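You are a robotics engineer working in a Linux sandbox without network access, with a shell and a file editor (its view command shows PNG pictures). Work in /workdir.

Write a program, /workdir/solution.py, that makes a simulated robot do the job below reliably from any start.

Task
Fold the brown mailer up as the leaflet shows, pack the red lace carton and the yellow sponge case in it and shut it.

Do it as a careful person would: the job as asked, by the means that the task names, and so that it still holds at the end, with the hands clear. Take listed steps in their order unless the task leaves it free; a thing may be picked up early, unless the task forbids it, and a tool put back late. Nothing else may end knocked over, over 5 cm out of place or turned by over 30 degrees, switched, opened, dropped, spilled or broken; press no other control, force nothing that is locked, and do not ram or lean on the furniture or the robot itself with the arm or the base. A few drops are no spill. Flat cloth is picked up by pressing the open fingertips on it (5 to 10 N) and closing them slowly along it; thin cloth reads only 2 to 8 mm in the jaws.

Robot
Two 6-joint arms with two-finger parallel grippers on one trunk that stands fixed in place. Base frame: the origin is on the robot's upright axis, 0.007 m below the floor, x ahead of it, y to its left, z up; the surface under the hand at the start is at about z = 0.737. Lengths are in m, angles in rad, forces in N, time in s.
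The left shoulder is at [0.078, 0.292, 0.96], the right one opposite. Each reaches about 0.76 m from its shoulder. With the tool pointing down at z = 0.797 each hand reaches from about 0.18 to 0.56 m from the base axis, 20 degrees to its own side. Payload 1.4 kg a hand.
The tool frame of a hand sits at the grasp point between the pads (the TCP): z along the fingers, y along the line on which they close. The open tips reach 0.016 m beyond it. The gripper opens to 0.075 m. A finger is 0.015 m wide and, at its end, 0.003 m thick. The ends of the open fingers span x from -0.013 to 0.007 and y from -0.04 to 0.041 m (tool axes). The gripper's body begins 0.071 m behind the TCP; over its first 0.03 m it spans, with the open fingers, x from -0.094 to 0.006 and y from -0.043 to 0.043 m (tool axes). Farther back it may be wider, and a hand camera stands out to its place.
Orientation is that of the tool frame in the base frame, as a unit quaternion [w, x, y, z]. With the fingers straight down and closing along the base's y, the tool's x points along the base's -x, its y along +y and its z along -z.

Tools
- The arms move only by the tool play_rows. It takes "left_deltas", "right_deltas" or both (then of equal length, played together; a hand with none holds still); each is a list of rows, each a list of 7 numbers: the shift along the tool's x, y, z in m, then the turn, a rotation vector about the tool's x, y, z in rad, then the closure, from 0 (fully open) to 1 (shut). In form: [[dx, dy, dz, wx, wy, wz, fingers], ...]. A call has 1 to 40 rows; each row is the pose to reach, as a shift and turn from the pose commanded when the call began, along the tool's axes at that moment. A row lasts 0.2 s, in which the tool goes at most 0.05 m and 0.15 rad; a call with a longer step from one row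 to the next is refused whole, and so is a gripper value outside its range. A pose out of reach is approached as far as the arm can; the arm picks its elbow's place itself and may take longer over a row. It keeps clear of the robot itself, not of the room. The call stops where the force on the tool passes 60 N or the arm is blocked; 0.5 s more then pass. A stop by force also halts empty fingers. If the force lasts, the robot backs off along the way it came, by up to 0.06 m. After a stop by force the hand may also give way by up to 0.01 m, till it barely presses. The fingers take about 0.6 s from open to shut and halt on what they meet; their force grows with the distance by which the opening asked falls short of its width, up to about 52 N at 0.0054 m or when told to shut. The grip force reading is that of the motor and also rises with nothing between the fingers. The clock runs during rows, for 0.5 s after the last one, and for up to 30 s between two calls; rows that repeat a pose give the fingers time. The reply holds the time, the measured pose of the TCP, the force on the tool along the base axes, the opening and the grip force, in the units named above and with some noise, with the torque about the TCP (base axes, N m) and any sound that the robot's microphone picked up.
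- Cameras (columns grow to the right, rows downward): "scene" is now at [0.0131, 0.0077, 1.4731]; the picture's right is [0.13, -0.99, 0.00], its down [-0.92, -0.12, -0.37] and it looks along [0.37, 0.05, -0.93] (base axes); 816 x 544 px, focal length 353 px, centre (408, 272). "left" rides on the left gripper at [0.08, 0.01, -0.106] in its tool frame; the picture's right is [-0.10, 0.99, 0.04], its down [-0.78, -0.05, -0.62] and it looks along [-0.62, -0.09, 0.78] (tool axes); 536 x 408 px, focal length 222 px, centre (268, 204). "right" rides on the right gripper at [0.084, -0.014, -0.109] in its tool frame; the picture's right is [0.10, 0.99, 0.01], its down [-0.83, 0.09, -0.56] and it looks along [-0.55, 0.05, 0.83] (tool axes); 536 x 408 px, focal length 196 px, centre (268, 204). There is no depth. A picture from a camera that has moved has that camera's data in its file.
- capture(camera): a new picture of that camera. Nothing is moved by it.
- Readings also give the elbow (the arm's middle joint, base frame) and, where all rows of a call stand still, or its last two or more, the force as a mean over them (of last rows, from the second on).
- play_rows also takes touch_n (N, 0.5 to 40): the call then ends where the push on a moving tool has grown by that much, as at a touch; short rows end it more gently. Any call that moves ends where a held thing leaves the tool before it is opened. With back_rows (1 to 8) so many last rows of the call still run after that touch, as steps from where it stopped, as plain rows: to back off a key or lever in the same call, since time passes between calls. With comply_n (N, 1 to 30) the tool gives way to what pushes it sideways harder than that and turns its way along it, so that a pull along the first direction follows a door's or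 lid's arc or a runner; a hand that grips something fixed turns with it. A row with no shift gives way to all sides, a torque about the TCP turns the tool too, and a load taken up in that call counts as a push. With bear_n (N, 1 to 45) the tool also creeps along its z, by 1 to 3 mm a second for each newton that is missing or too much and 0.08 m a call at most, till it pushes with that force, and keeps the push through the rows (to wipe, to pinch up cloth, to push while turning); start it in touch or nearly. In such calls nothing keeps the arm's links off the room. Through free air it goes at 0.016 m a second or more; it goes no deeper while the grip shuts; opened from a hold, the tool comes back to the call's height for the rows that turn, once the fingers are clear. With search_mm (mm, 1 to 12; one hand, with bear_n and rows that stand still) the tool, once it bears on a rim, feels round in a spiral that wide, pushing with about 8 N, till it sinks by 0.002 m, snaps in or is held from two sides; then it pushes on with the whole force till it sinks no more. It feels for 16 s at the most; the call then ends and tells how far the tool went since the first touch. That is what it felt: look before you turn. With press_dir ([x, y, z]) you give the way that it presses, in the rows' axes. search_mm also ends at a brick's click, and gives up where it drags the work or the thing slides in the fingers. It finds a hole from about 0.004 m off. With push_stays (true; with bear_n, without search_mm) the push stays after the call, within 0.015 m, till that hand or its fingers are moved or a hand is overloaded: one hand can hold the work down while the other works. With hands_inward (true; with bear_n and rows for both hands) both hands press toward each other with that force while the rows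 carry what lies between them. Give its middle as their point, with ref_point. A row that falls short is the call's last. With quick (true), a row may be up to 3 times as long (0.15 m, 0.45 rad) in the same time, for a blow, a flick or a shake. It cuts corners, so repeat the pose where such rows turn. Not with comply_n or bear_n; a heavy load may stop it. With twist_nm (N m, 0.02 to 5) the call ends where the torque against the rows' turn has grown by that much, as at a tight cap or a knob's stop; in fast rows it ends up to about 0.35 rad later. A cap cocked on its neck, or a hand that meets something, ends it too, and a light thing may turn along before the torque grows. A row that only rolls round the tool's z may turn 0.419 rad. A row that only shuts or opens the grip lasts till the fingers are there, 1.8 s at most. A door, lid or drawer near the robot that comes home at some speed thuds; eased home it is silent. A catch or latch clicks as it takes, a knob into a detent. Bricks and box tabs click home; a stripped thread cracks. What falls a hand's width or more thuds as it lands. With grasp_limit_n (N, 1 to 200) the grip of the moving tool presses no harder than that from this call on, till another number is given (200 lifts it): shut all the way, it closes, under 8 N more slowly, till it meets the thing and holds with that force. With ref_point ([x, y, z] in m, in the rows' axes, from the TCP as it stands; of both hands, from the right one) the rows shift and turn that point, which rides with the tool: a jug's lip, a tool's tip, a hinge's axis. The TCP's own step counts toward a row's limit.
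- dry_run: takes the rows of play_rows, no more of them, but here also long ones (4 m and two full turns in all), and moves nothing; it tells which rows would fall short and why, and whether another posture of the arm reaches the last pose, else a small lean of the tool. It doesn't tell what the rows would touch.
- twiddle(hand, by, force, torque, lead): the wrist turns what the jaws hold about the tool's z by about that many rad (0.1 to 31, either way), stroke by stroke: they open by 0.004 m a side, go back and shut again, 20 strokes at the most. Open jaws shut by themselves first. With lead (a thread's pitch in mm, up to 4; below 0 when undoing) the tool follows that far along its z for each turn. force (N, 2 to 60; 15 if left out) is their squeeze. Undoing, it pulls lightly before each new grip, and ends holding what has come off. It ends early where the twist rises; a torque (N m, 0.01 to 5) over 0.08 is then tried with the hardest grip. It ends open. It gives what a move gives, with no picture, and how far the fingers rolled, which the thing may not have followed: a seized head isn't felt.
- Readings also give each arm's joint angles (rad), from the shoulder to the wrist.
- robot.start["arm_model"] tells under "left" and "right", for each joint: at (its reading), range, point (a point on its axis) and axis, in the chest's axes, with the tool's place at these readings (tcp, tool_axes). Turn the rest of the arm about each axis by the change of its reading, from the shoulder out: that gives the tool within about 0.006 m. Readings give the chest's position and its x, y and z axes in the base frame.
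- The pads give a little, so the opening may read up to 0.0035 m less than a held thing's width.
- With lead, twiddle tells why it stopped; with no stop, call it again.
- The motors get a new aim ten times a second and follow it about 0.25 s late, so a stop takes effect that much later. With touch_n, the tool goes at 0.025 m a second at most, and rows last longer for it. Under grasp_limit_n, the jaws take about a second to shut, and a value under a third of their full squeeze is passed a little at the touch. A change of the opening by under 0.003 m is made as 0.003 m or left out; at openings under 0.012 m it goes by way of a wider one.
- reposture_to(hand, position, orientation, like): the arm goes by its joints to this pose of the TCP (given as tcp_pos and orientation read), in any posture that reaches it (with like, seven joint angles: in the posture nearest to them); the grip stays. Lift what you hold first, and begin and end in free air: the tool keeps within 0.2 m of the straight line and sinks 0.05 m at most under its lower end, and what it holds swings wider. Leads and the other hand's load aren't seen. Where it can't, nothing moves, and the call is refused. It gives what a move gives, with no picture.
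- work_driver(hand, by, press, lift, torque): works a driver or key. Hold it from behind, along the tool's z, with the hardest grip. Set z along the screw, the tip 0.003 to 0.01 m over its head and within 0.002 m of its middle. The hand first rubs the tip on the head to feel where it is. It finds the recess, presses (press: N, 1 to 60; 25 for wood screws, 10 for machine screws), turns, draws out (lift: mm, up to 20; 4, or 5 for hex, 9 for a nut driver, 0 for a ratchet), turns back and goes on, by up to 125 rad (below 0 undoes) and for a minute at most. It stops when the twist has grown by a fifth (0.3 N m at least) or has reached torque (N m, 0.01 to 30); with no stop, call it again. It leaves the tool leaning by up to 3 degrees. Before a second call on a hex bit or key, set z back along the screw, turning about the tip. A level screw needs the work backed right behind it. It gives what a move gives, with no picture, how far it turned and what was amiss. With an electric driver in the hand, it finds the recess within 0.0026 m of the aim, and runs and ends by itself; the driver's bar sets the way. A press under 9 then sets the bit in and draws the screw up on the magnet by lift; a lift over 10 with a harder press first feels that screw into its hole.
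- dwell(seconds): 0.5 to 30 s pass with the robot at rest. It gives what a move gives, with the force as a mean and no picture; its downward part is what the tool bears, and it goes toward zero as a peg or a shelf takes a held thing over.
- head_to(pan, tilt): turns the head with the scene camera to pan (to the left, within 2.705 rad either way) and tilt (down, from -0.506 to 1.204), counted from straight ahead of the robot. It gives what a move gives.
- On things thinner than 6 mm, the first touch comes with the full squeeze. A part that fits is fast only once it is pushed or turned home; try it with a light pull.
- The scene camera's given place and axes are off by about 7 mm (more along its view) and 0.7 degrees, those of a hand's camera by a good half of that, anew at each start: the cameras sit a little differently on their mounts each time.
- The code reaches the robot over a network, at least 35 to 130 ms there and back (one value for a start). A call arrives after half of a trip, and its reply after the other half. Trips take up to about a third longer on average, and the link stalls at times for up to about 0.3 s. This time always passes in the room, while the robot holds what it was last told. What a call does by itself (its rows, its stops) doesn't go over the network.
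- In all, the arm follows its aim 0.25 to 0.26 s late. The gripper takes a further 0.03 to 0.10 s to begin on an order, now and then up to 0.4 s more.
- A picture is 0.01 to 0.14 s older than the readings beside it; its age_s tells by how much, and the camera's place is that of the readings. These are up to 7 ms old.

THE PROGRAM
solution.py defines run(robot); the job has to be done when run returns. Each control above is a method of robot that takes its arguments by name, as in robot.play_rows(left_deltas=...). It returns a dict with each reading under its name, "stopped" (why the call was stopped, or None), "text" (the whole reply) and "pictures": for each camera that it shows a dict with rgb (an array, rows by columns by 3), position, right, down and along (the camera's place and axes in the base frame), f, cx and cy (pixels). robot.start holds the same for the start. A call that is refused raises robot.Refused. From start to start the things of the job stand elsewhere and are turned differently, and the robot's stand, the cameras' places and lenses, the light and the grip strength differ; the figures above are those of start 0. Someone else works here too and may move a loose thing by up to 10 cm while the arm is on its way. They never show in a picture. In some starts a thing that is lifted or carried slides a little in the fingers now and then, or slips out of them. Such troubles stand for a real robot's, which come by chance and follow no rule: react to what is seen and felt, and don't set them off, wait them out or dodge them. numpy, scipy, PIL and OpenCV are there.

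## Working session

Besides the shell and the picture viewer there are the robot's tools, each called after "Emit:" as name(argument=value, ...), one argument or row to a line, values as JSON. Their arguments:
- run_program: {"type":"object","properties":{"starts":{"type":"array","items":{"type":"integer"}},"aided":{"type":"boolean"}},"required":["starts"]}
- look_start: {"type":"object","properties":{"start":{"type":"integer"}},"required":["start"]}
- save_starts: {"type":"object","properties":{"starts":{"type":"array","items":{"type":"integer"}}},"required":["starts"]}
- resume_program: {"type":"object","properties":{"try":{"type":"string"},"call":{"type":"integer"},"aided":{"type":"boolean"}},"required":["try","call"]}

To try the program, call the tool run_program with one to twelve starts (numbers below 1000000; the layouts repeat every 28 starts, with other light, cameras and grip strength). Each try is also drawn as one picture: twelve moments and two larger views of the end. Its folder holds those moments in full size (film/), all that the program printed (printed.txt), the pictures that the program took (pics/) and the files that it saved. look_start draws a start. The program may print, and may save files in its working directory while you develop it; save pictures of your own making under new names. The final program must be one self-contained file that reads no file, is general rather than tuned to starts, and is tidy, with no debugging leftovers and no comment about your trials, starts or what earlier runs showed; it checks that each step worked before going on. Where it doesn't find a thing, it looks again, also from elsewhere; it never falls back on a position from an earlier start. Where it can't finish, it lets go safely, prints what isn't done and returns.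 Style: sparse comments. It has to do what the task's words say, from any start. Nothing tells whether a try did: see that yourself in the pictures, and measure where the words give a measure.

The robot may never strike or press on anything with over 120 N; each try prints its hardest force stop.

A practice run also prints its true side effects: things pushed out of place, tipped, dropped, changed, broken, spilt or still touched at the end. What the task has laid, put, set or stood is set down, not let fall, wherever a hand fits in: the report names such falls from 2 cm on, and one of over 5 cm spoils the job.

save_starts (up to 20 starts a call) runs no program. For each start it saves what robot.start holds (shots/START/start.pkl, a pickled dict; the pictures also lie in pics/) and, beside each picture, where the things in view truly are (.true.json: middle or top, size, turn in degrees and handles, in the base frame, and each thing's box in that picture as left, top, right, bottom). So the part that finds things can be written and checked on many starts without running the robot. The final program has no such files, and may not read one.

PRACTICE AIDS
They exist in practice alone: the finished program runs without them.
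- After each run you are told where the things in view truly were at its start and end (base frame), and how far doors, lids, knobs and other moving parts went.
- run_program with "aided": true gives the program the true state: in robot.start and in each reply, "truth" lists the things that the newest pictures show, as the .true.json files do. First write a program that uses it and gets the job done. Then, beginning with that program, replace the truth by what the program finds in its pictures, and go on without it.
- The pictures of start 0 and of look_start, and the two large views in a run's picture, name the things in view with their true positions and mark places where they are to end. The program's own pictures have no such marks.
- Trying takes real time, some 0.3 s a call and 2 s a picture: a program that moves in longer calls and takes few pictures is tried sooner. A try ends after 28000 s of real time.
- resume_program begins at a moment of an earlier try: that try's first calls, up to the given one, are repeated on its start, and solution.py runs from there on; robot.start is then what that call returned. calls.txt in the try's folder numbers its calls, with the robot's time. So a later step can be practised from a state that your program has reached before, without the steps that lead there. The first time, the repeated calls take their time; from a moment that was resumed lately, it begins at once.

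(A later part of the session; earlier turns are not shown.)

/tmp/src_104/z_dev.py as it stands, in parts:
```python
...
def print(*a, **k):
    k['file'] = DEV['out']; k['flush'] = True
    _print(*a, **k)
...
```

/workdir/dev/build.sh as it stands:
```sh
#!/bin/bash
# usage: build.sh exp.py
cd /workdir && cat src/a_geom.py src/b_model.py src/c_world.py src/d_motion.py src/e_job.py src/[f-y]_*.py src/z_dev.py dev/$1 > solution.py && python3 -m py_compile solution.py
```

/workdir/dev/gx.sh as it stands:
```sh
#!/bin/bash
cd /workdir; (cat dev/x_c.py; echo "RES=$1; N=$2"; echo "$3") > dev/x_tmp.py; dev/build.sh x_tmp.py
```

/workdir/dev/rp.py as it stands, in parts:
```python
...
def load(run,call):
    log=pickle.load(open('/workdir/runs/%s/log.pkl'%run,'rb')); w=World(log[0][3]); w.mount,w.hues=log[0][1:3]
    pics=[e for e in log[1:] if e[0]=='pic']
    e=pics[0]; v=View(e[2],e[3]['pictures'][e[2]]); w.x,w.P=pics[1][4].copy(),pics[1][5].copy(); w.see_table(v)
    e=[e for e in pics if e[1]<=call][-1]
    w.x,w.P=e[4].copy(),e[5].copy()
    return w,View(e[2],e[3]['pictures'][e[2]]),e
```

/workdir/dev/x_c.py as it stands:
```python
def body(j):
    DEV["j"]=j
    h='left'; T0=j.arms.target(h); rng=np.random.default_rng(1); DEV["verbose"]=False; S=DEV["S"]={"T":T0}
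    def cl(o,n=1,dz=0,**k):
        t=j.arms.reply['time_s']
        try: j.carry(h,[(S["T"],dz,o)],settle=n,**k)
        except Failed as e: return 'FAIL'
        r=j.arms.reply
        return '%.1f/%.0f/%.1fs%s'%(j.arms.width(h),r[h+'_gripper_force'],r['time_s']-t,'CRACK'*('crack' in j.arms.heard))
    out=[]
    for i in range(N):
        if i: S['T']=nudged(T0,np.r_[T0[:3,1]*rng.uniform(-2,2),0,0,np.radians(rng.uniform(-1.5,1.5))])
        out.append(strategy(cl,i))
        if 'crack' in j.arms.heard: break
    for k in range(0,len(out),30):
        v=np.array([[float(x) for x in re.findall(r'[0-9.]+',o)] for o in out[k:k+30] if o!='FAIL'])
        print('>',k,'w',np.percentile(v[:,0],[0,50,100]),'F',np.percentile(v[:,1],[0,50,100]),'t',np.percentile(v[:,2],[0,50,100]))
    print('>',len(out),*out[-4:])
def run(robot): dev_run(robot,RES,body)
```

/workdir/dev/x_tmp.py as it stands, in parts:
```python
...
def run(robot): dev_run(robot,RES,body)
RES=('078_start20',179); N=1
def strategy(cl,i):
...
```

Emit:
resume_program(
  try="078_start20",
  call=179,
  aided=true,
)

```text
start 20: the program ran to its end; ended at 657 s after 169 calls; force stops 0; side effects: none; picture: runs/117_start20/film.png
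truly, at the start (base frame, m): brown mailer middle [0.396, -0.014, 0.724], turned -110.0 degrees; red lace carton middle [0.453, 0.365, 0.731], turned -95.0 degrees; brown mailer inside top [0.399, -0.015, 0.725], turned -110.0 degrees; yellow sponge case middle [0.417, -0.395, 0.731], turned 54.0 degrees; brown mailer right wall top middle [0.336, -0.178, 0.724], turned to 0.0 degrees (shut 90.0, open 0.0); brown mailer right inner wall middle [0.324, -0.21, 0.724], turned to 0.0 degrees (shut 90.0, open 0.0); brown mailer right outer wall middle [0.348, -0.145, 0.724], turned to 0.0 degrees (shut 90.0, open 0.0); brown mailer right back ear middle [0.44, -0.174, 0.724], turned to 0.0 degrees (shut 90.0, open 0.0); brown mailer left front ear middle [0.351, 0.146, 0.724], turned to -0.0 degrees (shut 90.0, open 0.0); brown mailer right front ear middle [0.259, -0.107, 0.724], turned to -0.0 degrees (shut 90.0, open 0.0); brown mailer front wall middle [0.304, 0.02, 0.724], turned to 0.0 degrees (shut 90.0, open 0.0); brown mailer left outer wall middle [0.444, 0.118, 0.724], turned to 0.0 degrees (shut 90.0, open 0.0); brown mailer left wall top middle [0.456, 0.15, 0.724], turned to 0.0 degrees (shut 90.0, open 0.0); brown mailer left inner wall middle [0.468, 0.183, 0.724], turned to 0.0 degrees (shut 90.0, open 0.0); brown mailer right lid wing middle [0.538, -0.194, 0.724], turned to 0.0 degrees (shut 90.0, open 0.0); brown mailer back wall middle [0.488, -0.048, 0.724], turned to -0.0 degrees (shut 90.0, open 0.0)
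truly, at the end (base frame, m): brown mailer middle [0.38, 0.002, 0.724], turned -88.0 degrees; red lace carton middle [0.453, 0.371, 0.731], turned -96.0 degrees; brown mailer inside top [0.384, 0.002, 0.725], turned -88.0 degrees; yellow sponge case middle [0.417, -0.395, 0.731], turned 54.0 degrees; brown mailer left lid wing middle [0.444, 0.126, 0.853], turned to 0.1 degrees (shut 90.0, open 0.0); brown mailer left outer wall middle [0.376, 0.111, 0.755], turned to 89.6 degrees (shut 90.0, open 0.0); brown mailer left wall top middle [0.376, 0.107, 0.787], turned to 91.1 degrees (shut 90.0, open 0.0); brown mailer left inner wall middle [0.376, 0.104, 0.755], turned to 88.2 degrees (shut 90.0, open 0.0); lace stud middle [0.756, 0.388, 0.739], turned -96.0 degrees; lace holder middle [0.778, 0.301, 0.729], turned -96.0 degrees; brown mailer right wall top middle [0.385, -0.103, 0.787], turned to 91.3 degrees (shut 90.0, open 0.0); brown mailer right lid wing middle [0.454, -0.115, 0.853], turned to 0.0 degrees (shut 90.0, open 0.0); brown mailer back wall middle [0.447, 0.005, 0.755], turned to 89.0 degrees (shut 90.0, open 0.0); brown mailer right outer wall middle [0.385, -0.106, 0.755], turned to 89.6 degrees (shut 90.0, open 0.0); brown mailer right inner wall middle [0.385, -0.099, 0.755], turned to 88.0 degrees (shut 90.0, open 0.0); brown mailer lid middle [0.449, 0.005, 0.852], turned to 0.1 degrees (shut 90.0, open 0.0)
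truly, parts that move: brown mailer right wall top turns from 90 (shut) to 0 (open) degrees: 0 at the start, 0 to 91.3 on the way, 91.3 at the end; brown mailer right inner wall turns from 90 (shut) to 0 (open) degrees: 0 at the start, 0 to 88 on the way, 88 at the end; brown mailer right outer wall turns from 90 (shut) to 0 (open) degrees: 0 at the start, 0 to 89.6 on the way, 89.6 at the end; brown mailer right back ear turns from 90 (shut) to 0 (open) degrees: 0 at the start, 0 to 0 on the way, 0 at the end; brown mailer left front ear turns from 90 (shut) to 0 (open) degrees: -0 at the start, -0 to -0 on the way, -0 at the end; brown mailer right front ear turns from 90 (shut) to 0 (open) degrees: -0 at the start, -0 to -0 on the way, -0 at the end; brown mailer front wall turns from 90 (shut) to 0 (open) degrees: 0 at the start, 0 to 0 on the way, 0 at the end; brown mailer left outer wall turns from 90 (shut) to 0 (open) degrees: 0 at the start, 0 to 89.6 on the way, 89.6 at the end
```

```bash
cd /workdir && grep "^>" runs/117_start20/log.txt; sed -i "s/RES=('078_start20',179)/RES=('065_start0',165)/" dev/x_tmp.py; dev/build.sh x_tmp.py
```

```text
> 58 46.3 {'grasp_limit_n': 6} 4 46.3/2 46.3/6 45.9/6 46.1/7 46.1/4 46.6/8 47.2/0 46.6/9 47.7/0 45.7/10 46.8/0 47.9/0 45.2/8 46.3/4
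> 56 45.5 {'grasp_limit_n': 6} 4 45.7/2 47.0/10 44.6/9 47.0/8 45.7/3 47.0/7 45.5/1 47.0/9 44.6/8 47.2/9 45.5/2 47.5/6 45.7/1 47.2/6
> 56 45.5 {'grasp_limit_n': 6} 0 44.8/8 45.2/10 45.5/3 45.7/2 46.1/0 46.1/1 44.8/9 44.6/10 45.7/1 46.1/0 45.5/3 45.7/2 46.1/1 46.4/0
> 56 45.5 {'grasp_limit_n': 200} 0 45.7/2 45.7/1 45.9/1 44.6/9 45.7/1 45.9/1 46.1/0 44.6/10 45.7/1 45.9/1 46.1/0 44.6/10 45.7/1 45.9/1
> 0 w [59.9 59.9 59.9] F [0. 0. 0.] t [1.2 1.2 1.2]
> 1 59.9/0/1.2s
```

Emit:
resume_program(
  try="065_start0",
  call=165,
  aided=true,
)

```text
start 0: the program ran to its end; ended at 584 s after 169 calls; force stops 0; side effects: none; picture: runs/118_start0/film.png
truly, at the start (base frame, m): brown mailer middle [0.301, 0.052, 0.739], turned -75.0 degrees; red lace carton middle [0.296, 0.432, 0.746], turned -166.0 degrees; brown mailer inside top [0.305, 0.053, 0.74], turned -75.0 degrees; yellow sponge case middle [0.341, -0.282, 0.746], turned 173.0 degrees; brown mailer right outer wall middle [0.338, -0.083, 0.739], turned to 0.0 degrees (shut 90.0, open 0.0); brown mailer right wall top middle [0.347, -0.117, 0.739], turned to 0.0 degrees (shut 90.0, open 0.0); brown mailer right inner wall middle [0.356, -0.15, 0.739], turned to 0.0 degrees (shut 90.0, open 0.0); brown mailer right front ear middle [0.243, -0.104, 0.739], turned to -0.0 degrees (shut 90.0, open 0.0); brown mailer right back ear middle [0.43, -0.053, 0.739], turned to 0.0 degrees (shut 90.0, open 0.0); brown mailer front wall middle [0.207, 0.026, 0.739], turned to 0.0 degrees (shut 90.0, open 0.0); brown mailer left outer wall middle [0.264, 0.187, 0.739], turned to 0.0 degrees (shut 90.0, open 0.0); brown mailer back wall middle [0.396, 0.078, 0.739], turned to -0.0 degrees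 (shut 90.0, open 0.0); brown mailer left wall top middle [0.255, 0.22, 0.739], turned to 0.0 degrees (shut 90.0, open 0.0); brown mailer left back ear middle [0.358, 0.207, 0.739], turned to 0.0 degrees (shut 90.0, open 0.0); brown mailer left inner wall middle [0.246, 0.253, 0.739], turned to 0.0 degrees (shut 90.0, open 0.0); brown mailer left front ear middle [0.172, 0.156, 0.739], turned to -0.0 degrees (shut 90.0, open 0.0)
truly, at the end (base frame, m): brown mailer middle [0.387, 0.015, 0.739], turned -88.0 degrees; red lace carton middle [0.313, 0.437, 0.746], turned -166.0 degrees; brown mailer inside top [0.391, 0.016, 0.74], turned -88.0 degrees; yellow sponge case middle [0.341, -0.282, 0.746], turned 173.0 degrees; lace stud middle [0.564, 0.486, 0.754], turned -84.0 degrees; lace stud middle [0.559, 0.528, 0.754], turned -84.0 degrees; lace holder middle [0.599, 0.448, 0.744], turned -84.0 degrees; brown mailer left outer wall middle [0.383, 0.124, 0.771], turned to 89.6 degrees (shut 90.0, open 0.0); brown mailer left wall top middle [0.383, 0.121, 0.802], turned to 91.5 degrees (shut 90.0, open 0.0); brown mailer left inner wall middle [0.383, 0.117, 0.771], turned to 87.8 degrees (shut 90.0, open 0.0); brown mailer left lid wing middle [0.452, 0.138, 0.868], turned to 0.0 degrees (shut 90.0, open 0.0); brown mailer right wall top middle [0.39, -0.09, 0.802], turned to 90.7 degrees (shut 90.0, open 0.0); brown mailer right lid wing middle [0.459, -0.103, 0.868], turned to 0.4 degrees (shut 90.0, open 0.0); brown mailer right outer wall middle [0.39, -0.093, 0.771], turned to 89.6 degrees (shut 90.0, open 0.0); brown mailer right inner wall middle [0.39, -0.086, 0.771], turned to 88.7 degrees (shut 90.0, open 0.0); brown mailer front wall middle [0.32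, 0.013, 0.77], turned to 89.0 degrees (shut 90.0, open 0.0)
truly, parts that move: brown mailer right outer wall turns from 90 (shut) to 0 (open) degrees: 0 at the start, 0 to 89.6 on the way, 89.6 at the end; brown mailer right wall top turns from 90 (shut) to 0 (open) degrees: 0 at the start, 0 to 90.7 on the way, 90.7 at the end; brown mailer right inner wall turns from 90 (shut) to 0 (open) degrees: 0 at the start, 0 to 88.7 on the way, 88.7 at the end; brown mailer right front ear turns from 90 (shut) to 0 (open) degrees: -0 at the start, -0 to -0 on the way, -0 at the end; brown mailer right back ear turns from 90 (shut) to 0 (open) degrees: 0 at the start, 0 to 0 on the way, 0 at the end; brown mailer front wall turns from 90 (shut) to 0 (open) degrees: 0 at the start, 0 to 89 on the way, 89 at the end; brown mailer left outer wall turns from 90 (shut) to 0 (open) degrees: 0 at the start, 0 to 89.6 on the way, 89.6 at the end; brown mailer back wall turns from 90 (shut) to 0 (open) degrees: -0 at the start, -0 to -0 on the way, -0 at the end
```

```bash
cd /workdir && grep "^>" runs/118_start0/log.txt; sed -i "s/RES=('065_start0',165)/RES=('105_start155',181)/" dev/x_tmp.py; dev/build.sh x_tmp.py
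```

```text
> 58 46.3 {'grasp_limit_n': 6} 4 47.1/0 45.1/3 45.8/2 45.1/2 47.5/0 47.5/0 45.1/3 47.3/0 44.9/3 47.3/0 44.9/4 45.3/1 47.3/0 45.8/2
> 56 45.5 {'grasp_limit_n': 6} 4 46.0/1 46.9/0 46.2/0 45.5/1 44.0/4 46.4/0 46.4/0 45.8/0 46.4/0 45.5/0 45.1/1 45.5/0 44.9/1 45.3/0
> 56 45.5 {'grasp_limit_n': 6} 0 45.3/0 45.5/1 45.1/1 46.2/0 45.1/0 44.9/3 44.9/0 46.2/0 45.1/2 45.1/1 45.1/0 45.1/0 46.9/0 44.9/2
> 56 45.5 {'grasp_limit_n': 200} 0 45.8/0 45.8/0 45.8/0 45.8/0 45.8/0 45.8/0 45.8/0 45.8/0 45.8/0 45.8/0 45.8/0 45.8/0 45.8/0 45.8/0
> 0 w [59.8 59.8 59.8] F [0. 0. 0.] t [1.2 1.2 1.2]
> 1 59.8/0/1.2s
```

Emit:
resume_program(
  try="105_start155",
  call=181,
  aided=true,
)

```text
start 155: the program ran to its end; ended at 636 s after 174 calls; force stops 0; side effects: none; picture: runs/119_start155/film.png
truly, at the start (base frame, m): brown mailer middle [0.36, -0.061, 0.74], turned -104.0 degrees; red lace carton middle [0.372, 0.286, 0.747], turned 100.0 degrees; brown mailer inside top [0.364, -0.062, 0.741], turned -104.0 degrees; yellow sponge case middle [0.391, -0.431, 0.747], turned -21.0 degrees; brown mailer left front ear middle [0.298, 0.093, 0.74], turned to -0.0 degrees (shut 90.0, open 0.0); brown mailer front wall middle [0.265, -0.038, 0.74], turned to 0.0 degrees (shut 90.0, open 0.0); brown mailer left outer wall middle [0.393, 0.075, 0.74], turned to 0.0 degrees (shut 90.0, open 0.0); brown mailer left wall top middle [0.401, 0.109, 0.74], turned to 0.0 degrees (shut 90.0, open 0.0); brown mailer left inner wall middle [0.409, 0.143, 0.74], turned to 0.0 degrees (shut 90.0, open 0.0); brown mailer left back ear middle [0.486, 0.048, 0.74], turned to 0.0 degrees (shut 90.0, open 0.0); brown mailer right front ear middle [0.234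, -0.169, 0.74], turned to -0.0 degrees (shut 90.0, open 0.0); brown mailer back wall middle [0.455, -0.084, 0.74], turned to -0.0 degrees (shut 90.0, open 0.0); brown mailer right outer wall middle [0.327, -0.197, 0.74], turned to 0.0 degrees (shut 90.0, open 0.0); brown mailer right inner wall middle [0.311, -0.264, 0.74], turned to 0.0 degrees (shut 90.0, open 0.0); brown mailer right wall top middle [0.319, -0.231, 0.74], turned to 0.0 degrees (shut 90.0, open 0.0); brown mailer left lid wing middle [0.579, 0.01, 0.74], turned to 0.0 degrees (shut 90.0, open 0.0)
truly, at the end (base frame, m): brown mailer middle [0.392, -0.03, 0.74], turned -92.0 degrees; red lace carton middle [0.372, 0.287, 0.747], turned 100.0 degrees; brown mailer inside top [0.396, -0.03, 0.741], turned -92.0 degrees; yellow sponge case middle [0.391, -0.431, 0.747], turned -21.0 degrees; brown mailer left outer wall middle [0.396, 0.079, 0.772], turned to 89.6 degrees (shut 90.0, open 0.0); brown mailer left inner wall middle [0.396, 0.071, 0.772], turned to 88.2 degrees (shut 90.0, open 0.0); brown mailer left wall top middle [0.396, 0.075, 0.803], turned to 91.1 degrees (shut 90.0, open 0.0); brown mailer left lid wing middle [0.465, 0.088, 0.87], turned to 0.5 degrees (shut 90.0, open 0.0); lace stud middle [0.631, 0.24, 0.755], turned -85.0 degrees; lace holder middle [0.654, 0.327, 0.745], turned -85.0 degrees; orange elastic lace middle [0.662, 0.243, 0.755]; brown mailer right wall top middle [0.389, -0.135, 0.803], turned to 91.4 degrees (shut 90.0, open 0.0); brown mailer front wall middle [0.325, -0.028, 0.771], turned to 89.0 degrees (shut 90.0, open 0.0); brown mailer right lid wing middle [0.458, -0.153, 0.87], turned to 0.0 degrees (shut 90.0, open 0.0); brown mailer right outer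 wall middle [0.389, -0.138, 0.772], turned to 89.6 degrees (shut 90.0, open 0.0); brown mailer back wall middle [0.459, -0.032, 0.772], turned to 89.0 degrees (shut 90.0, open 0.0)
truly, parts that move: brown mailer left front ear turns from 90 (shut) to 0 (open) degrees: -0 at the start, -0 to -0 on the way, -0 at the end; brown mailer front wall turns from 90 (shut) to 0 (open) degrees: 0 at the start, 0 to 89 on the way, 89 at the end; brown mailer left outer wall turns from 90 (shut) to 0 (open) degrees: 0 at the start, 0 to 89.6 on the way, 89.6 at the end; brown mailer left wall top turns from 90 (shut) to 0 (open) degrees: 0 at the start, 0 to 91.1 on the way, 91.1 at the end; brown mailer left inner wall turns from 90 (shut) to 0 (open) degrees: 0 at the start, 0 to 88.2 on the way, 88.2 at the end; brown mailer left back ear turns from 90 (shut) to 0 (open) degrees: 0 at the start, 0 to 0 on the way, 0 at the end; brown mailer right front ear turns from 90 (shut) to 0 (open) degrees: -0 at the start, -0 to -0 on the way, -0 at the end; brown mailer back wall turns from 90 (shut) to 0 (open) degrees: -0 at the start, -0 to 89 on the way, 89 at the end
```

```bash
cd /workdir && grep "^>" runs/119_start155/log.txt
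```

```text
> 58 46.3 {'grasp_limit_n': 6} 4 47.0/5 47.4/0 46.9/8 46.9/0 48.0/5 48.0/0 47.8/0 47.8/0 47.7/7 46.6/0 47.4/7 47.4/0 48.2/4 47.0/0
> 56 45.5 {'grasp_limit_n': 6} 4 48.2/7 44.6/44 47.5/8 45.0/46 47.8/8 45.9/2 47.8/5 46.6/6 50.6/5 50.6/3 51.5/5 47.4/7 50.9/4 46.7/8
> 56 45.5 {'grasp_limit_n': 6} 0 48.3/5 46.6/6 46.6/5 46.2/8 46.2/6 46.4/6 45.0/46 46.2/6 45.1/46 46.1/3 45.0/46 45.4/11 45.9/2 45.4/12
> 56 45.5 {'grasp_limit_n': 200} 0 45.9/2 46.1/1 46.1/0 45.8/4 46.1/1 46.1/1 45.4/12 45.9/2 44.8/46 45.4/12 45.9/3 44.5/43 45.9/2 44.6/44
> 0 w [59.5 59.5 59.5] F [0. 0. 0.] t [1.1 1.1 1.1]
> 1 59.5/0/1.1s
```

```bash
cd /workdir && dev/gx.sh "('105_start152',200)" 150 "def strategy(cl,i):
    cl(56,grasp_limit_n=6)
    return cl(45.5 - 0.4*(i%3==2),3)"
```

```text
(no output)
```

Emit:
resume_program(
  try="105_start152",
  call=200,
  aided=true,
)

```text
start 152: the program ran to its end; ended at 511 s after 36 calls; force stops 0; side effects: lace carton broken; picture: runs/120_start152/film.png
truly, at the start (base frame, m): brown mailer middle [0.397, 0.002, 0.733], turned -72.0 degrees; red lace carton middle [0.347, 0.332, 0.74], turned -83.0 degrees; brown mailer inside top [0.401, 0.003, 0.734], turned -72.0 degrees; yellow sponge case middle [0.35, -0.339, 0.74], turned -41.0 degrees; brown mailer right front ear middle [0.348, -0.157, 0.733], turned to -0.0 degrees (shut 90.0, open 0.0); brown mailer front wall middle [0.304, -0.029, 0.733], turned to 0.0 degrees (shut 90.0, open 0.0); brown mailer right outer wall middle [0.441, -0.131, 0.733], turned to 0.0 degrees (shut 90.0, open 0.0); brown mailer right wall top middle [0.452, -0.164, 0.733], turned to 0.0 degrees (shut 90.0, open 0.0); brown mailer right inner wall middle [0.463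, -0.197, 0.733], turned to 0.0 degrees (shut 90.0, open 0.0); brown mailer left wall top middle [0.342, 0.168, 0.733], turned to 0.0 degrees (shut 90.0, open 0.0); brown mailer left inner wall middle [0.331, 0.2, 0.733], turned to 0.0 degrees (shut 90.0, open 0.0); brown mailer left outer wall middle [0.353, 0.135, 0.733], turned to 0.0 degrees (shut 90.0, open 0.0); brown mailer left front ear middle [0.263, 0.099, 0.733], turned to -0.0 degrees (shut 90.0, open 0.0); brown mailer right back ear middle [0.531, -0.096, 0.733], turned to 0.0 degrees (shut 90.0, open 0.0); brown mailer back wall middle [0.49, 0.033, 0.733], turned to -0.0 degrees (shut 90.0, open 0.0); brown mailer left back ear middle [0.446, 0.16, 0.733], turned to 0.0 degrees (shut 90.0, open 0.0)
truly, at the end (base frame, m): brown mailer middle [0.406, -0.011, 0.733], turned -89.0 degrees; red lace carton middle [0.347, 0.331, 0.74], turned -82.0 degrees; brown mailer inside top [0.41, -0.01, 0.734], turned -89.0 degrees; yellow sponge case middle [0.35, -0.339, 0.74], turned -41.0 degrees; brown mailer left outer wall middle [0.404, 0.098, 0.764], turned to 89.6 degrees (shut 90.0, open 0.0); brown mailer left wall top middle [0.404, 0.095, 0.796], turned to 89.8 degrees (shut 90.0, open 0.0); brown mailer left inner wall middle [0.404, 0.091, 0.765], turned to 89.5 degrees (shut 90.0, open 0.0); brown mailer left lid wing middle [0.473, 0.111, 0.862], turned to 0.0 degrees (shut 90.0, open 0.0); lace holder middle [0.629, 0.412, 0.738], turned -85.0 degrees; brown mailer right wall top middle [0.408, -0.116, 0.796], turned to 90.9 degrees (shut 90.0, open 0.0); brown mailer right lid wing middle [0.477, -0.13, 0.862], turned to 0.3 degrees (shut 90.0, open 0.0); brown mailer front wall middle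 [0.338, -0.012, 0.764], turned to 88.8 degrees (shut 90.0, open 0.0); brown mailer right outer wall middle [0.408, -0.119, 0.764], turned to 89.6 degrees (shut 90.0, open 0.0); brown mailer right inner wall middle [0.407, -0.112, 0.764], turned to 88.4 degrees (shut 90.0, open 0.0); brown mailer back wall middle [0.473, -0.009, 0.764], turned to 88.8 degrees (shut 90.0, open 0.0); brown mailer lid middle [0.475, -0.009, 0.861], turned to -0.3 degrees (shut 90.0, open 0.0)
truly, parts that move: brown mailer right front ear turns from 90 (shut) to 0 (open) degrees: -0 at the start, -0 to -0 on the way, -0 at the end; brown mailer front wall turns from 90 (shut) to 0 (open) degrees: 0 at the start, 0 to 88.8 on the way, 88.8 at the end; brown mailer right outer wall turns from 90 (shut) to 0 (open) degrees: 0 at the start, 0 to 89.6 on the way, 89.6 at the end; brown mailer right wall top turns from 90 (shut) to 0 (open) degrees: 0 at the start, 0 to 90.9 on the way, 90.9 at the end; brown mailer right inner wall turns from 90 (shut) to 0 (open) degrees: 0 at the start, 0 to 88.4 on the way, 88.4 at the end; brown mailer left wall top turns from 90 (shut) to 0 (open) degrees: 0 at the start, 0 to 89.8 on the way, 89.8 at the end; brown mailer left inner wall turns from 90 (shut) to 0 (open) degrees: 0 at the start, 0 to 89.5 on the way, 89.5 at the end; brown mailer left outer wall turns from 90 (shut) to 0 (open) degrees: 0 at the start, 0 to 89.6 on the way, 89.6 at the end
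```

```bash
cd /workdir && grep "^>" runs/120_start152/log.txt
```

```text
> 0 w [44.9 45.1 46.9] F [ 0.  9. 10.] t [1.8 1.9 2.4]
> 18 45.1/10/2.3s 45.1/10/1.8s 45.1/10/1.8s 45.6/0/2.4sCRACK
```

```bash
cd /workdir && for d in runs/10[6-9]_* runs/11[0-6]_*; do echo "== $d"; grep "CRACK" $d/log.txt | head -2 | cut -c1-420; done; grep -n "crack" -B3 -A2 runs/105_start152/log.txt | cut -c1-260 | head -30
```

```text
== runs/106_start152
> 41 46.1/0/5.9s 45.7/3/1.2s 45.9/1/1.0s 45.6/4/1.3s 45.9/2/1.7s 45.6/4/1.3s 45.9/2/1.0s 45.6/4/1.3s 45.7/1/5.9s 45.6/4/1.2s 45.9/2/1.3s 45.6/3/1.3s 45.9/2/1.3s 45.6/4/1.0s 45.9/2/1.3s 45.6/4/1.2s 45.9/2/1.4s 45.7/4/1.0s 46.1/2/5.9s 45.6/4/1.2s 45.9/2/5.9s 45.6/4/1.0s 45.9/1/1.2s 45.6/4/1.3s 45.7/1/1.2s 45.6/4/1.2s 45.7/1/1.2s 45.6/4/1.2s 45.9/2/1.3s 45.7/5/1.2s 46.1/1/1.0s 45.6/4/1.3s 45.9/2/1.4s 45.6/3/1.2s 45.9/2/
== runs/107_start152
> 19 44:45.2/7/1.6s 44:45.2/7/1.6s 44:45.2/7/1.6s 43:45.1/9/1.6s 43:44.9/10/1.7s 43:44.9/10/1.8s 42:44.5/19/1.7s 42:44.5/18/1.6s 42:44.4/18/1.6s 41:43.9/22/1.6s 41:44.0/19/1.6s 41:44.0/20/1.6s 40:42.7/24/1.6s 40:42.7/19/1.4s 40:42.7/20/1.7s 38:41.5/26/1.6s 38:41.5/24/1.6s 38:41.5/24/1.7s 0:32.6/45/2.1sCRACK
== runs/108_start152
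> 152 44.9/11/2.0s 44.9/10/1.8s 45.2/7/1.8s 43.7/0/2.8sCRACK
== runs/109_start0
== runs/110_start0
== runs/111_start20
> 3 45.0/6/1.8s 44.6/9/2.2s 44.5/0/3.0sCRACK
== runs/112_start20
> dz 3 9.9 -2.4 45.4/3/0.8s 45.5/0/1.3sCRACK 45.5/0/1.3sCRACK 45.5/0/0.8sCRACK
> dz 0 8.1 1.5 45.5/0/1.3sCRACK 45.5/0/0.8sCRACK 45.5/0/1.4sCRACK 45.5/0/1.3sCRACK
== runs/113_start20
> 2 44.5/11/2.1s 43.6/0/2.5sCRACK
== runs/114_start0
> deep end 1.1 41.5 42.0/4/1.6s 40.7/5/3.1sCRACK 41.8/0/6.3sCRACK 41.8/2/1.6sCRACK 41.8/0/1.4sCRACK
> end 7.4 41.5 41.8/0/6.2sCRACK 41.8/0/6.2sCRACK 42.0/0/6.3sCRACK 42.0/0/1.7sCRACK 42.0/0/1.6sCRACK
== runs/115_start0
> 45 F27 46.6/8/1.1s>44.7/0/1.3sCRACK F27 46.6/7/1.0sCRACK>45.3/0/1.2sCRACK F27 46.9/8/1.4sCRACK>45.3/0/1.2sCRACK
> 44.5 F28 45.8/8/1.1sCRACK>44.2/0/1.2sCRACK F25 45.8/8/1.0sCRACK>44.2/0/1.2sCRACK F27 45.8/8/1.1sCRACK>44.2/0/1.3sCRACK
== runs/116_start155
255-#199 t455 | L [-345,-63,31] e[0,1,1] F[0,0,2] w75 
256-#200 t457 | L [-345,-64,8] e[0,0,0] F[-1,0,3] w75 
257-#201 t458 | L [-344,-64,8] e[0,-1,0] F[0,-1,0] w56 
258:#202 t460 | L [-345,-63,8] e[-1,0,0] F[-1,1,1] w46  heard: crack
259-#203 t462 | L [-345,-63,8] e[-1,0,0] F[0,1,1] w56 
260-#204 t463 | L [-345,-63,8] e[-1,0,0] F[0,0,1] w45 
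```

```bash
cd /workdir && grep "^>" runs/116_start155/log.txt | cut -c1-330; python3 - <<'E'
import pickle
log=pickle.load(open('/workdir/runs/119_start155/log.pkl','rb'))
n=0
for e in log:
    if e[0]=='play' and e[1]>181 and e[2]['left_gripper_force']>30:
        print(e[1], e[2]['stopped'], [l for l in e[2]['text'].splitlines() if 'right' not in l and 'chest' not in l][:14]); n+=1
        if n>1: break
E
```

```text
> 56 45.5 {} 0 44.6/44/1.5 44.8/45/2.1 44.8/45/2.0 45.0/46/1.0 45.0/46/0.9 45.0/46/1.3 45.0/46/2.1 45.0/46/2.1 45.0/46/2.1 45.0/47/2.1 45.0/46/2.1 45.1/46/2.3
> 56 45.5 {} 2.5 46.6/7/1.2 46.6/12/1.1 46.6/14/1.8 46.7/13/1.2 46.9/13/1.4 46.4/6/1.8 47.2/14/1.2 47.0/14/1.2 47.2/15/1.2 47.0/14/1.2 47.5/17/1.3 47.2/17/1.2
> 56 45.1 {} 2.5 46.9/14/1.4 45.9/5/1.2 45.8/4/1.1 45.8/6/1.2 46.2/8/1.2 46.4/14/1.4 46.6/14/1.4 46.7/17/1.1 46.9/14/1.2 47.2/19/1.2 46.7/17/1.3 48.2/24/1.1
> 75 44.3 {} 2.5 47.8/29/2.0 47.2/23/1.8 47.8/28/1.9 46.4/18/1.9 46.6/18/1.8 46.7/21/1.8 46.4/19/1.9 46.7/22/1.8 46.2/15/1.8 46.1/17/1.9 46.1/13/1.9 46.1/17/1.8
> 48.3 45.2 {} 0 46.1/5/0.8 46.1/5/1.2 46.1/4/1.3 46.1/5/0.8 46.1/5/0.7 46.1/5/1.2 46.1/6/1.3 46.1/6/1.3 46.1/5/0.8 46.1/5/1.2 46.1/5/1.3 46.1/5/1.3
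> 53 44.5 {'grasp_limit_n': 3} 2 45.8/6/2.3 45.8/6/2.1 45.8/6/2.0 45.6/6/1.7 45.8/7/2.2 45.8/7/2.0 45.8/6/1.9 45.8/6/1.9 45.8/6/2.1 45.6/6/2.0 46.1/2/1.8 45.8/6/1.9
> 56 43 {'grasp_limit_n': 200} 2 45.4/19/1.2 45.1/18/1.8 45.1/19/1.0 45.1/18/1.1 45.1/18/1.1 45.1/18/1.2 45.1/18/1.2 45.1/21/1.2 45.1/19/0.9 45.4/23/1.3 45.1/18/1.4 45.1/18/1.4
> 56 41 {} 0 45.3/31/1.7 45.1/30/1.8
> 56 39 {} 0 45.0/48/1.4 45.0/48/1.7
> 56 0 {} 0 45.0/50/1.6 45.0/49/1.5
> 0 w [59.8 59.8 59.8] F [0. 0. 0.] t [1.6 1.6 1.6]
> 1 59.8/0/1.6s
229 None ['time_s: 469.1', 'left_tcp_pos: [0.371, 0.2903, 0.7599]', 'left_orientation: [0.208, 0.637, 0.723, -0.166]', 'left_contact_force: [-0.6, 0.0, 0.6]', 'left_mean force: [-0.45, 0.18, -0.06]', 'left_moment: [0.0, 0.0, -0.03]', 'left_width: 0.0446', 'left_gripper_force: 44.5', 'left_joint angles: [-0.122, 0.476, 0.0, 2.22, 0.414, 1.033, -1.557]', 'left_elbow: [0.1999, 0.3171, 1.1951]', "left joints allow a turn about the tool's z of: [0.349, -3.84]", 'head pan, tilt: [0.021, 1.171]']
235 stopped in row 4 (left hand): the held thing left the tool; the commanded pose is now the measured one ['time_s: 477.2', 'left_tcp_pos: [0.3708, 0.2909, 0.7609]', 'left_orientation: [0.206, 0.639, 0.722, -0.167]', 'left_contact_force: [-0.7, 0.5, -1.2]', 'left_mean force: [-0.19, -0.06, -0.21]', 'left_moment: [0.01, 0.01, 0.01]', 'left_width: 0.045', 'left_gripper_force: 45.9', 'left_joint angles: [-0.122, 0.475, 0.0, 2.217, 0.426, 1.035, -1.566]', 'left_elbow: [0.2002, 0.3169, 1.195]', "left joints allow a turn about the tool's z of: [0.349, -3.84]", 'head pan, tilt: [0.021, 1.171]', 'stopped in row 4 (left hand): the held thing left the tool; the commanded pose is now the measured one']
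```

```bash
cd /workdir && grep -h "^>" runs/109_start0/log.txt runs/110_start0/log.txt | cut -c1-300 | head -12; dev/gx.sh "('078_start20',179)" 120 "def strategy(cl,i):
    cl(56,grasp_limit_n=2)
    return cl(0,3)"
```

```text
> 0 w [42.7 43.7 44.7] F [0. 1. 4.] t [1.6 1.8 2.5]
> 30 w [42.2 43.6 44.9] F [0. 0. 4.] t [1.6 1.8 2.1]
> 60 w [42.9 44.  44.9] F [0. 0. 2.] t [1.6 1.7 2.2]
> 90 w [43.1 44.  44.7] F [0. 0. 2.] t [1.6 1.8 2.1]
> 120 44.0/0/1.6s 43.1/2/1.9s 43.1/1/1.8s 44.0/0/1.8s
> fresh 45:45.3/1 44:43.1/4
> lim 1 42.9/4 42.9/4 42.7/4 42.5/4 42.9/2 42.7/3 42.5/4 42.9/2
> after 45:45.1/0 44:44.0/0
> lim 2 44.0/0 42.7/4 42.5/4 42.2/4 42.7/2 42.5/3 42.2/4 42.7/2
> after 45:44.7/0 44:43.8/0
> lim 3 42.5/3 44.4/0 42.9/1 44.0/0 44.0/0 42.5/3 42.2/4 44.2/0
> after 45:45.3/0 44:44.2/0
```

Emit:
resume_program(
  try="078_start20",
  call=179,
  aided=true,
)

```text
start 20: the program ran to its end; ended at 416 s after 10 calls; force stops 0; side effects: lace carton broken; lace carton is still touched; picture: runs/121_start20/film.png
truly, at the start (base frame, m): brown mailer middle [0.396, -0.014, 0.724], turned -110.0 degrees; red lace carton middle [0.453, 0.365, 0.731], turned -95.0 degrees; brown mailer inside top [0.399, -0.015, 0.725], turned -110.0 degrees; yellow sponge case middle [0.417, -0.395, 0.731], turned 54.0 degrees; brown mailer right wall top middle [0.336, -0.178, 0.724], turned to 0.0 degrees (shut 90.0, open 0.0); brown mailer right inner wall middle [0.324, -0.21, 0.724], turned to 0.0 degrees (shut 90.0, open 0.0); brown mailer right outer wall middle [0.348, -0.145, 0.724], turned to 0.0 degrees (shut 90.0, open 0.0); brown mailer right back ear middle [0.44, -0.174, 0.724], turned to 0.0 degrees (shut 90.0, open 0.0);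 brown mailer left front ear middle [0.351, 0.146, 0.724], turned to -0.0 degrees (shut 90.0, open 0.0); brown mailer right front ear middle [0.259, -0.107, 0.724], turned to -0.0 degrees (shut 90.0, open 0.0); brown mailer front wall middle [0.304, 0.02, 0.724], turned to 0.0 degrees (shut 90.0, open 0.0); brown mailer left outer wall middle [0.444, 0.118, 0.724], turned to 0.0 degrees (shut 90.0, open 0.0); brown mailer left wall top middle [0.456, 0.15, 0.724], turned to 0.0 degrees (shut 90.0, open 0.0); brown mailer left inner wall middle [0.468, 0.183, 0.724], turned to 0.0 degrees (shut 90.0, open 0.0); brown mailer right lid wing middle [0.538, -0.194, 0.724], turned to 0.0 degrees (shut 90.0, open 0.0); brown mailer back wall middle [0.488, -0.048, 0.724], turned to -0.0 degrees (shut 90.0, open 0.0)
truly, at the end (base frame, m): brown mailer middle [0.38, 0.002, 0.724], turned -88.0 degrees; red lace carton middle [0.45, 0.365, 0.732], turned -96.0 degrees; brown mailer inside top [0.384, 0.002, 0.725], turned -88.0 degrees; yellow sponge case middle [0.417, -0.395, 0.731], turned 54.0 degrees; brown mailer left lid wing middle [0.444, 0.126, 0.853], turned to 0.1 degrees (shut 90.0, open 0.0); brown mailer left outer wall middle [0.376, 0.111, 0.755], turned to 89.6 degrees (shut 90.0, open 0.0); brown mailer left wall top middle [0.376, 0.107, 0.787], turned to 91.1 degrees (shut 90.0, open 0.0); brown mailer left inner wall middle [0.376, 0.104, 0.755], turned to 88.2 degrees (shut 90.0, open 0.0); lace stud middle [0.756, 0.388, 0.739], turned -96.0 degrees; lace holder middle [0.778, 0.301, 0.729], turned -96.0 degrees; brown mailer right wall top middle [0.385, -0.103, 0.787], turned to 91.3 degrees (shut 90.0, open 0.0); brown mailer right lid wing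 middle [0.454, -0.115, 0.853], turned to 0.0 degrees (shut 90.0, open 0.0); brown mailer back wall middle [0.447, 0.005, 0.755], turned to 89.0 degrees (shut 90.0, open 0.0); brown mailer right outer wall middle [0.385, -0.106, 0.755], turned to 89.6 degrees (shut 90.0, open 0.0); brown mailer right inner wall middle [0.385, -0.099, 0.755], turned to 88.0 degrees (shut 90.0, open 0.0); brown mailer lid middle [0.449, 0.005, 0.852], turned to 0.1 degrees (shut 90.0, open 0.0)
truly, parts that move: brown mailer right wall top turns from 90 (shut) to 0 (open) degrees: 0 at the start, 0 to 91.3 on the way, 91.3 at the end; brown mailer right inner wall turns from 90 (shut) to 0 (open) degrees: 0 at the start, 0 to 88 on the way, 88 at the end; brown mailer right outer wall turns from 90 (shut) to 0 (open) degrees: 0 at the start, 0 to 89.6 on the way, 89.6 at the end; brown mailer right back ear turns from 90 (shut) to 0 (open) degrees: 0 at the start, 0 to 0 on the way, 0 at the end; brown mailer left front ear turns from 90 (shut) to 0 (open) degrees: -0 at the start, -0 to -0 on the way, -0 at the end; brown mailer right front ear turns from 90 (shut) to 0 (open) degrees: -0 at the start, -0 to -0 on the way, -0 at the end; brown mailer front wall turns from 90 (shut) to 0 (open) degrees: 0 at the start, 0 to 0 on the way, 0 at the end; brown mailer left outer wall turns from 90 (shut) to 0 (open) degrees: 0 at the start, 0 to 89.6 on the way, 89.6 at the end
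```

```bash
cd /workdir && grep "^>" runs/121_start20/log.txt
```

```text
> 0 w [41.8 45.  45. ] F [6. 6. 6.] t [2.5 2.6 3.1]
> 5 45.0/6/2.6s 45.0/6/2.6s 42.7/6/3.1s 41.8/6/2.5sCRACK
```

```bash
cd /workdir && grep -n "^TIP\|^def nudged" -A3 src/a_geom.py src/b_model.py src/c_world.py | head -20; dev/gx.sh "('105_start155',181)" 1 "def strategy(cl,i):
    j=DEV['j']; S=DEV['S']; T0=S['T']
    print('> slant',np.degrees(np.arccos(-T0[2,2])), T0[2,0])
    for dz,sl,roll in ((0,0,0),(4,0,0),(-3,0,0),(-5,15,0),(-6,30,0),(0,30,0),(0,-15,0),(0,0,4),(0,0,-4),(0,0,0)):
        S['T']=pose((0,0,dz))@T0@pose(R=rot(np.radians([roll,sl*np.sign(T0[2,0])*-1,0])))
        out=['%.0f'%np.degrees(np.arccos(-S['T'][2,2]))]
        cl(66)
        for o,lim,n in ((45.5,200,6),(0,4,4)):
          for r in range(n):
            cl(56,grasp_limit_n=lim); j.arms.slipped=False; out.append(cl(o,3).rsplit('/',1)[0]+'C'*('crack' in j.arms.heard)+'L'*j.arms.slipped); j.arms.heard=''
          out.append('|')
        cl(66)
        print('>',dz,sl,roll,*out)
    return cl(60)"
```

```text
src/a_geom.py:63:def nudged(T, twist):
src/a_geom.py-64-    """T shifted and turned about its own origin, along the outer axes."""
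src/a_geom.py-65-    return pose(T[:3, 3] + twist[:3], rot(twist[3:]) @ T[:3, :3])
src/a_geom.py-66-
--
src/a_geom.py:75:TIP = pose((0, 0, 16.0))
src/a_geom.py-76-PALM = (6, 0, -82)
src/a_geom.py-77-FINGER = np.array([(7, 36, 17), (7, 42, 17), (-13, 36, 17), (-55, 36, -71), (10, 36, -71), (10, 64, -71)])
src/a_geom.py-78-JOINT_STIFFNESS = 1000 * np.array([270, 400, 400, 25, 18, 14])
```

Emit:
resume_program(
  try="105_start155",
  call=181,
  aided=true,
)

```text
start 155: the program ran to its end; ended at 793 s after 226 calls; force stops 0; side effects: none; picture: runs/122_start155/film.png
truly, at the start (base frame, m): brown mailer middle [0.36, -0.061, 0.74], turned -104.0 degrees; red lace carton middle [0.372, 0.286, 0.747], turned 100.0 degrees; brown mailer inside top [0.364, -0.062, 0.741], turned -104.0 degrees; yellow sponge case middle [0.391, -0.431, 0.747], turned -21.0 degrees; brown mailer left front ear middle [0.298, 0.093, 0.74], turned to -0.0 degrees (shut 90.0, open 0.0); brown mailer front wall middle [0.265, -0.038, 0.74], turned to 0.0 degrees (shut 90.0, open 0.0); brown mailer left outer wall middle [0.393, 0.075, 0.74], turned to 0.0 degrees (shut 90.0, open 0.0); brown mailer left wall top middle [0.401, 0.109, 0.74], turned to 0.0 degrees (shut 90.0, open 0.0); brown mailer left inner wall middle [0.409, 0.143, 0.74], turned to 0.0 degrees (shut 90.0, open 0.0); brown mailer left back ear middle [0.486, 0.048, 0.74], turned to 0.0 degrees (shut 90.0, open 0.0); brown mailer right front ear middle [0.234, -0.169, 0.74], turned to -0.0 degrees (shut 90.0, open 0.0); brown mailer back wall middle [0.455, -0.084, 0.74], turned to -0.0 degrees (shut 90.0, open 0.0); brown mailer right outer wall middle [0.327, -0.197, 0.74],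 turned to 0.0 degrees (shut 90.0, open 0.0); brown mailer right inner wall middle [0.311, -0.264, 0.74], turned to 0.0 degrees (shut 90.0, open 0.0); brown mailer right wall top middle [0.319, -0.231, 0.74], turned to 0.0 degrees (shut 90.0, open 0.0); brown mailer left lid wing middle [0.579, 0.01, 0.74], turned to 0.0 degrees (shut 90.0, open 0.0)
truly, at the end (base frame, m): brown mailer middle [0.392, -0.03, 0.74], turned -92.0 degrees; red lace carton middle [0.371, 0.286, 0.747], turned 100.0 degrees; brown mailer inside top [0.396, -0.03, 0.741], turned -92.0 degrees; yellow sponge case middle [0.391, -0.431, 0.747], turned -21.0 degrees; brown mailer left outer wall middle [0.396, 0.079, 0.772], turned to 89.6 degrees (shut 90.0, open 0.0); brown mailer left inner wall middle [0.396, 0.071, 0.772], turned to 88.2 degrees (shut 90.0, open 0.0); brown mailer left wall top middle [0.396, 0.075, 0.803], turned to 91.1 degrees (shut 90.0, open 0.0); brown mailer left lid wing middle [0.465, 0.088, 0.87], turned to 0.5 degrees (shut 90.0, open 0.0); lace stud middle [0.631, 0.24, 0.755], turned -85.0 degrees; lace holder middle [0.654, 0.327, 0.745], turned -85.0 degrees; orange elastic lace middle [0.662, 0.243, 0.755]; brown mailer right wall top middle [0.389, -0.135, 0.803], turned to 91.4 degrees (shut 90.0, open 0.0); brown mailer front wall middle [0.325, -0.028, 0.771], turned to 89.0 degrees (shut 90.0, open 0.0); brown mailer right lid wing middle [0.458, -0.153, 0.87], turned to 0.0 degrees (shut 90.0, open 0.0); brown mailer right outer wall middle [0.389, -0.138, 0.772], turned to 89.6 degrees (shut 90.0, open 0.0); brown mailer back wall middle [0.459, -0.032, 0.772], turned to 89.0 degrees (shut 90.0, open 0.0)
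truly, parts that move: brown mailer left front ear turns from 90 (shut) to 0 (open) degrees: -0 at the start, -0 to -0 on the way, -0 at the end; brown mailer front wall turns from 90 (shut) to 0 (open) degrees: 0 at the start, 0 to 89 on the way, 89 at the end; brown mailer left outer wall turns from 90 (shut) to 0 (open) degrees: 0 at the start, 0 to 89.6 on the way, 89.6 at the end; brown mailer left wall top turns from 90 (shut) to 0 (open) degrees: 0 at the start, 0 to 91.1 on the way, 91.1 at the end; brown mailer left inner wall turns from 90 (shut) to 0 (open) degrees: 0 at the start, 0 to 88.2 on the way, 88.2 at the end; brown mailer left back ear turns from 90 (shut) to 0 (open) degrees: 0 at the start, 0 to 0 on the way, 0 at the end; brown mailer right front ear turns from 90 (shut) to 0 (open) degrees: -0 at the start, -0 to -0 on the way, -0 at the end; brown mailer back wall turns from 90 (shut) to 0 (open) degrees: -0 at the start, -0 to 89 on the way, 89 at the end
```

```bash
cd /workdir && grep "^>" runs/122_start155/log.txt
```

```text
> slant 30.00010932909363 -0.5000016525073039
> 0 0 0 30 44.6/44 44.8/46L 44.8/45 44.8/46 45.0/45L 45.0/46L | 46.1/7 46.1/7 46.1/6 46.1/6 |
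> 4 0 0 30 45.1/10 45.9/3 45.1/11 45.9/3 45.1/10 45.9/3 | 45.4/8 45.4/6 45.6/6 45.4/6 |
> -3 0 0 30 46.1/3 45.4/11 45.9/3 44.5/45 45.9/2 44.5/44 | 45.8/5 45.8/6 45.8/6 45.8/6 |
> -5 15 0 15 46.1/2 45.4/12 45.9/2 44.5/45 45.9/2 44.5/44 | 45.8/6 45.8/6 45.8/6 45.8/7 |
> -6 30 0 0 46.1/1 45.4/12 45.9/2 44.6/44 45.9/2 45.4/13 | 45.8/6 45.8/5 45.8/6 45.8/6 |
> 0 30 0 0 46.1/1 46.1/1 45.4/11 45.9/3 44.5/42 45.9/2 | 45.6/6 45.8/5 45.8/6 45.6/6 |
> 0 -15 0 45 45.9/2 44.5/44 45.9/2 45.4/12 45.9/2 44.5/44 | 45.8/6 45.8/5 45.8/6 45.8/6 |
> 0 0 4 30 45.4/48L 46.2/4 46.2/4 46.2/5 46.2/5 46.1/6 | 46.1/6 46.1/6 46.1/6 46.1/6 |
> 0 0 -4 30 45.1/47L 46.2/5 46.2/6 46.2/5 46.2/5 46.2/5 | 46.1/6 46.1/6 46.1/7 46.1/7 |
> 0 0 0 30 45.8/3 46.1/0 45.4/12 45.9/2 45.4/12 45.9/3 | 45.8/6 45.8/5 45.8/6 45.8/6 |
> 0 w [59.8 59.8 59.8] F [0. 0. 0.] t [0.9 0.9 0.9]
> 1 59.8/0/0.9s
```

```bash
cd /workdir && grep -h "^>" runs/114_start0/log.txt runs/115_start0/log.txt runs/112_start20/log.txt | cut -c1-200 | grep -v " w \[" | head -24
```

```text
> tilt 9.999999845434935
> dz -3 6.2 1.4
> dz -6 3.2 0.9
> dz -9 0.8 4.4
> dz -12 0.1 10.7
> deep 0.9 44 42.9/4/2.7s 44.0/0/1.7s 44.0/0/1.6s 44.0/0/1.7s 44.0/0/1.7s
> deep end 1.1 41.5 42.0/4/1.6s 40.7/5/3.1sCRACK 41.8/0/6.3sCRACK 41.8/2/1.6sCRACK 41.8/0/1.4sCRACK
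> end 7.4 41.5 41.8/0/6.2sCRACK 41.8/0/6.2sCRACK 42.0/0/6.3sCRACK 42.0/0/1.7sCRACK 42.0/0/1.6sCRACK
> shallow 13.9 41.5 39.8/5/1.9sCRACK 41.8/0/1.6sCRACK 41.8/0/1.7sCRACK 41.8/0/1.6sCRACK 41.8/0/1.6sCRACK
> normal 8.3 41.5 41.8/0/1.7sCRACK 41.8/0/1.6sCRACK 41.8/0/1.7sCRACK 41.8/0/1.7sCRACK 41.8/0/1.7sCRACK
> 1 59.8/0/1.0sCRACK
> 45.5 F26 47.1/6/1.1s>46.0/1/1.3s F28 47.3/7/1.1s>46.0/0/1.2s F26 47.3/8/1.2s>46.0/0/1.3s
> 45 F27 46.6/8/1.1s>44.7/0/1.3sCRACK F27 46.6/7/1.0sCRACK>45.3/0/1.2sCRACK F27 46.9/8/1.4sCRACK>45.3/0/1.2sCRACK
> 44.5 F28 45.8/8/1.1sCRACK>44.2/0/1.2sCRACK F25 45.8/8/1.0sCRACK>44.2/0/1.2sCRACK F27 45.8/8/1.1sCRACK>44.2/0/1.3sCRACK
> 44 F27 45.8/8/1.1sCRACK>44.2/0/1.2sCRACK F27 45.8/8/1.1sCRACK>44.2/0/1.2sCRACK F26 45.8/8/1.3sCRACK>44.2/0/1.3sCRACK
> 43.5 F27 44.7/8/1.0sCRACK>43.1/0/1.2sCRACK F27 44.7/8/1.0sCRACK>43.1/0/1.2sCRACK F26 44.7/8/1.1sCRACK>43.1/0/1.3sCRACK
> 1 60.3/0/1.0sCRACK
> dz 3 9.9 -2.4 45.4/3/0.8s 45.5/0/1.3sCRACK 45.5/0/1.3sCRACK 45.5/0/0.8sCRACK
> dz 0 8.1 1.5 45.5/0/1.3sCRACK 45.5/0/0.8sCRACK 45.5/0/1.4sCRACK 45.5/0/1.3sCRACK
> dz -3 6.1 0.0 45.5/0/1.3sCRACK 45.5/0/1.3sCRACK 45.5/0/1.3sCRACK 45.5/0/1.3sCRACK
> dz -6 3.3 1.6 45.5/0/1.3sCRACK 45.5/0/1.3sCRACK 45.5/0/1.3sCRACK 45.5/0/1.2sCRACK
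> dz -9 1.7 5.3 45.4/0/0.8sCRACK 45.2/0/1.3sCRACK 45.2/0/0.8sCRACK 45.7/2/0.8sCRACK
> dz -12 1.7 8.5 45.7/0/0.8sCRACK 45.5/0/1.3sCRACK 46.3/6/1.3sCRACK 45.5/1/1.0sCRACK
> 1 45.5/0/1.3sCRACK
```

```bash
cd /workdir && dev/gx.sh "('105_start155',181)" 1 "def strategy(cl,i):
    j=DEV['j']; S=DEV['S']; T0=S['T']; rng=np.random.default_rng(0)
    for a,o,jit in ((48.7,45.5,0),(48.7,45.5,1),(48.3,45.1,1),(49.5,45.5,1),(56,45.5,1)):
        out=[]
        for r in range(24):
            S['T']=nudged(T0,np.r_[T0[:3,1]*rng.uniform(-jit,jit),0,0,np.radians(rng.uniform(-jit,jit))])
            cl(60); cl(a); j.arms.slipped=False; out.append(cl(o,1).rsplit('/',1)[0][1:]+'C'*('crack' in j.arms.heard)+'L'*j.arms.slipped); j.arms.heard=''
        print('>',a,o,jit,*out)
    return cl(60)"
```

```text
(no output)
```

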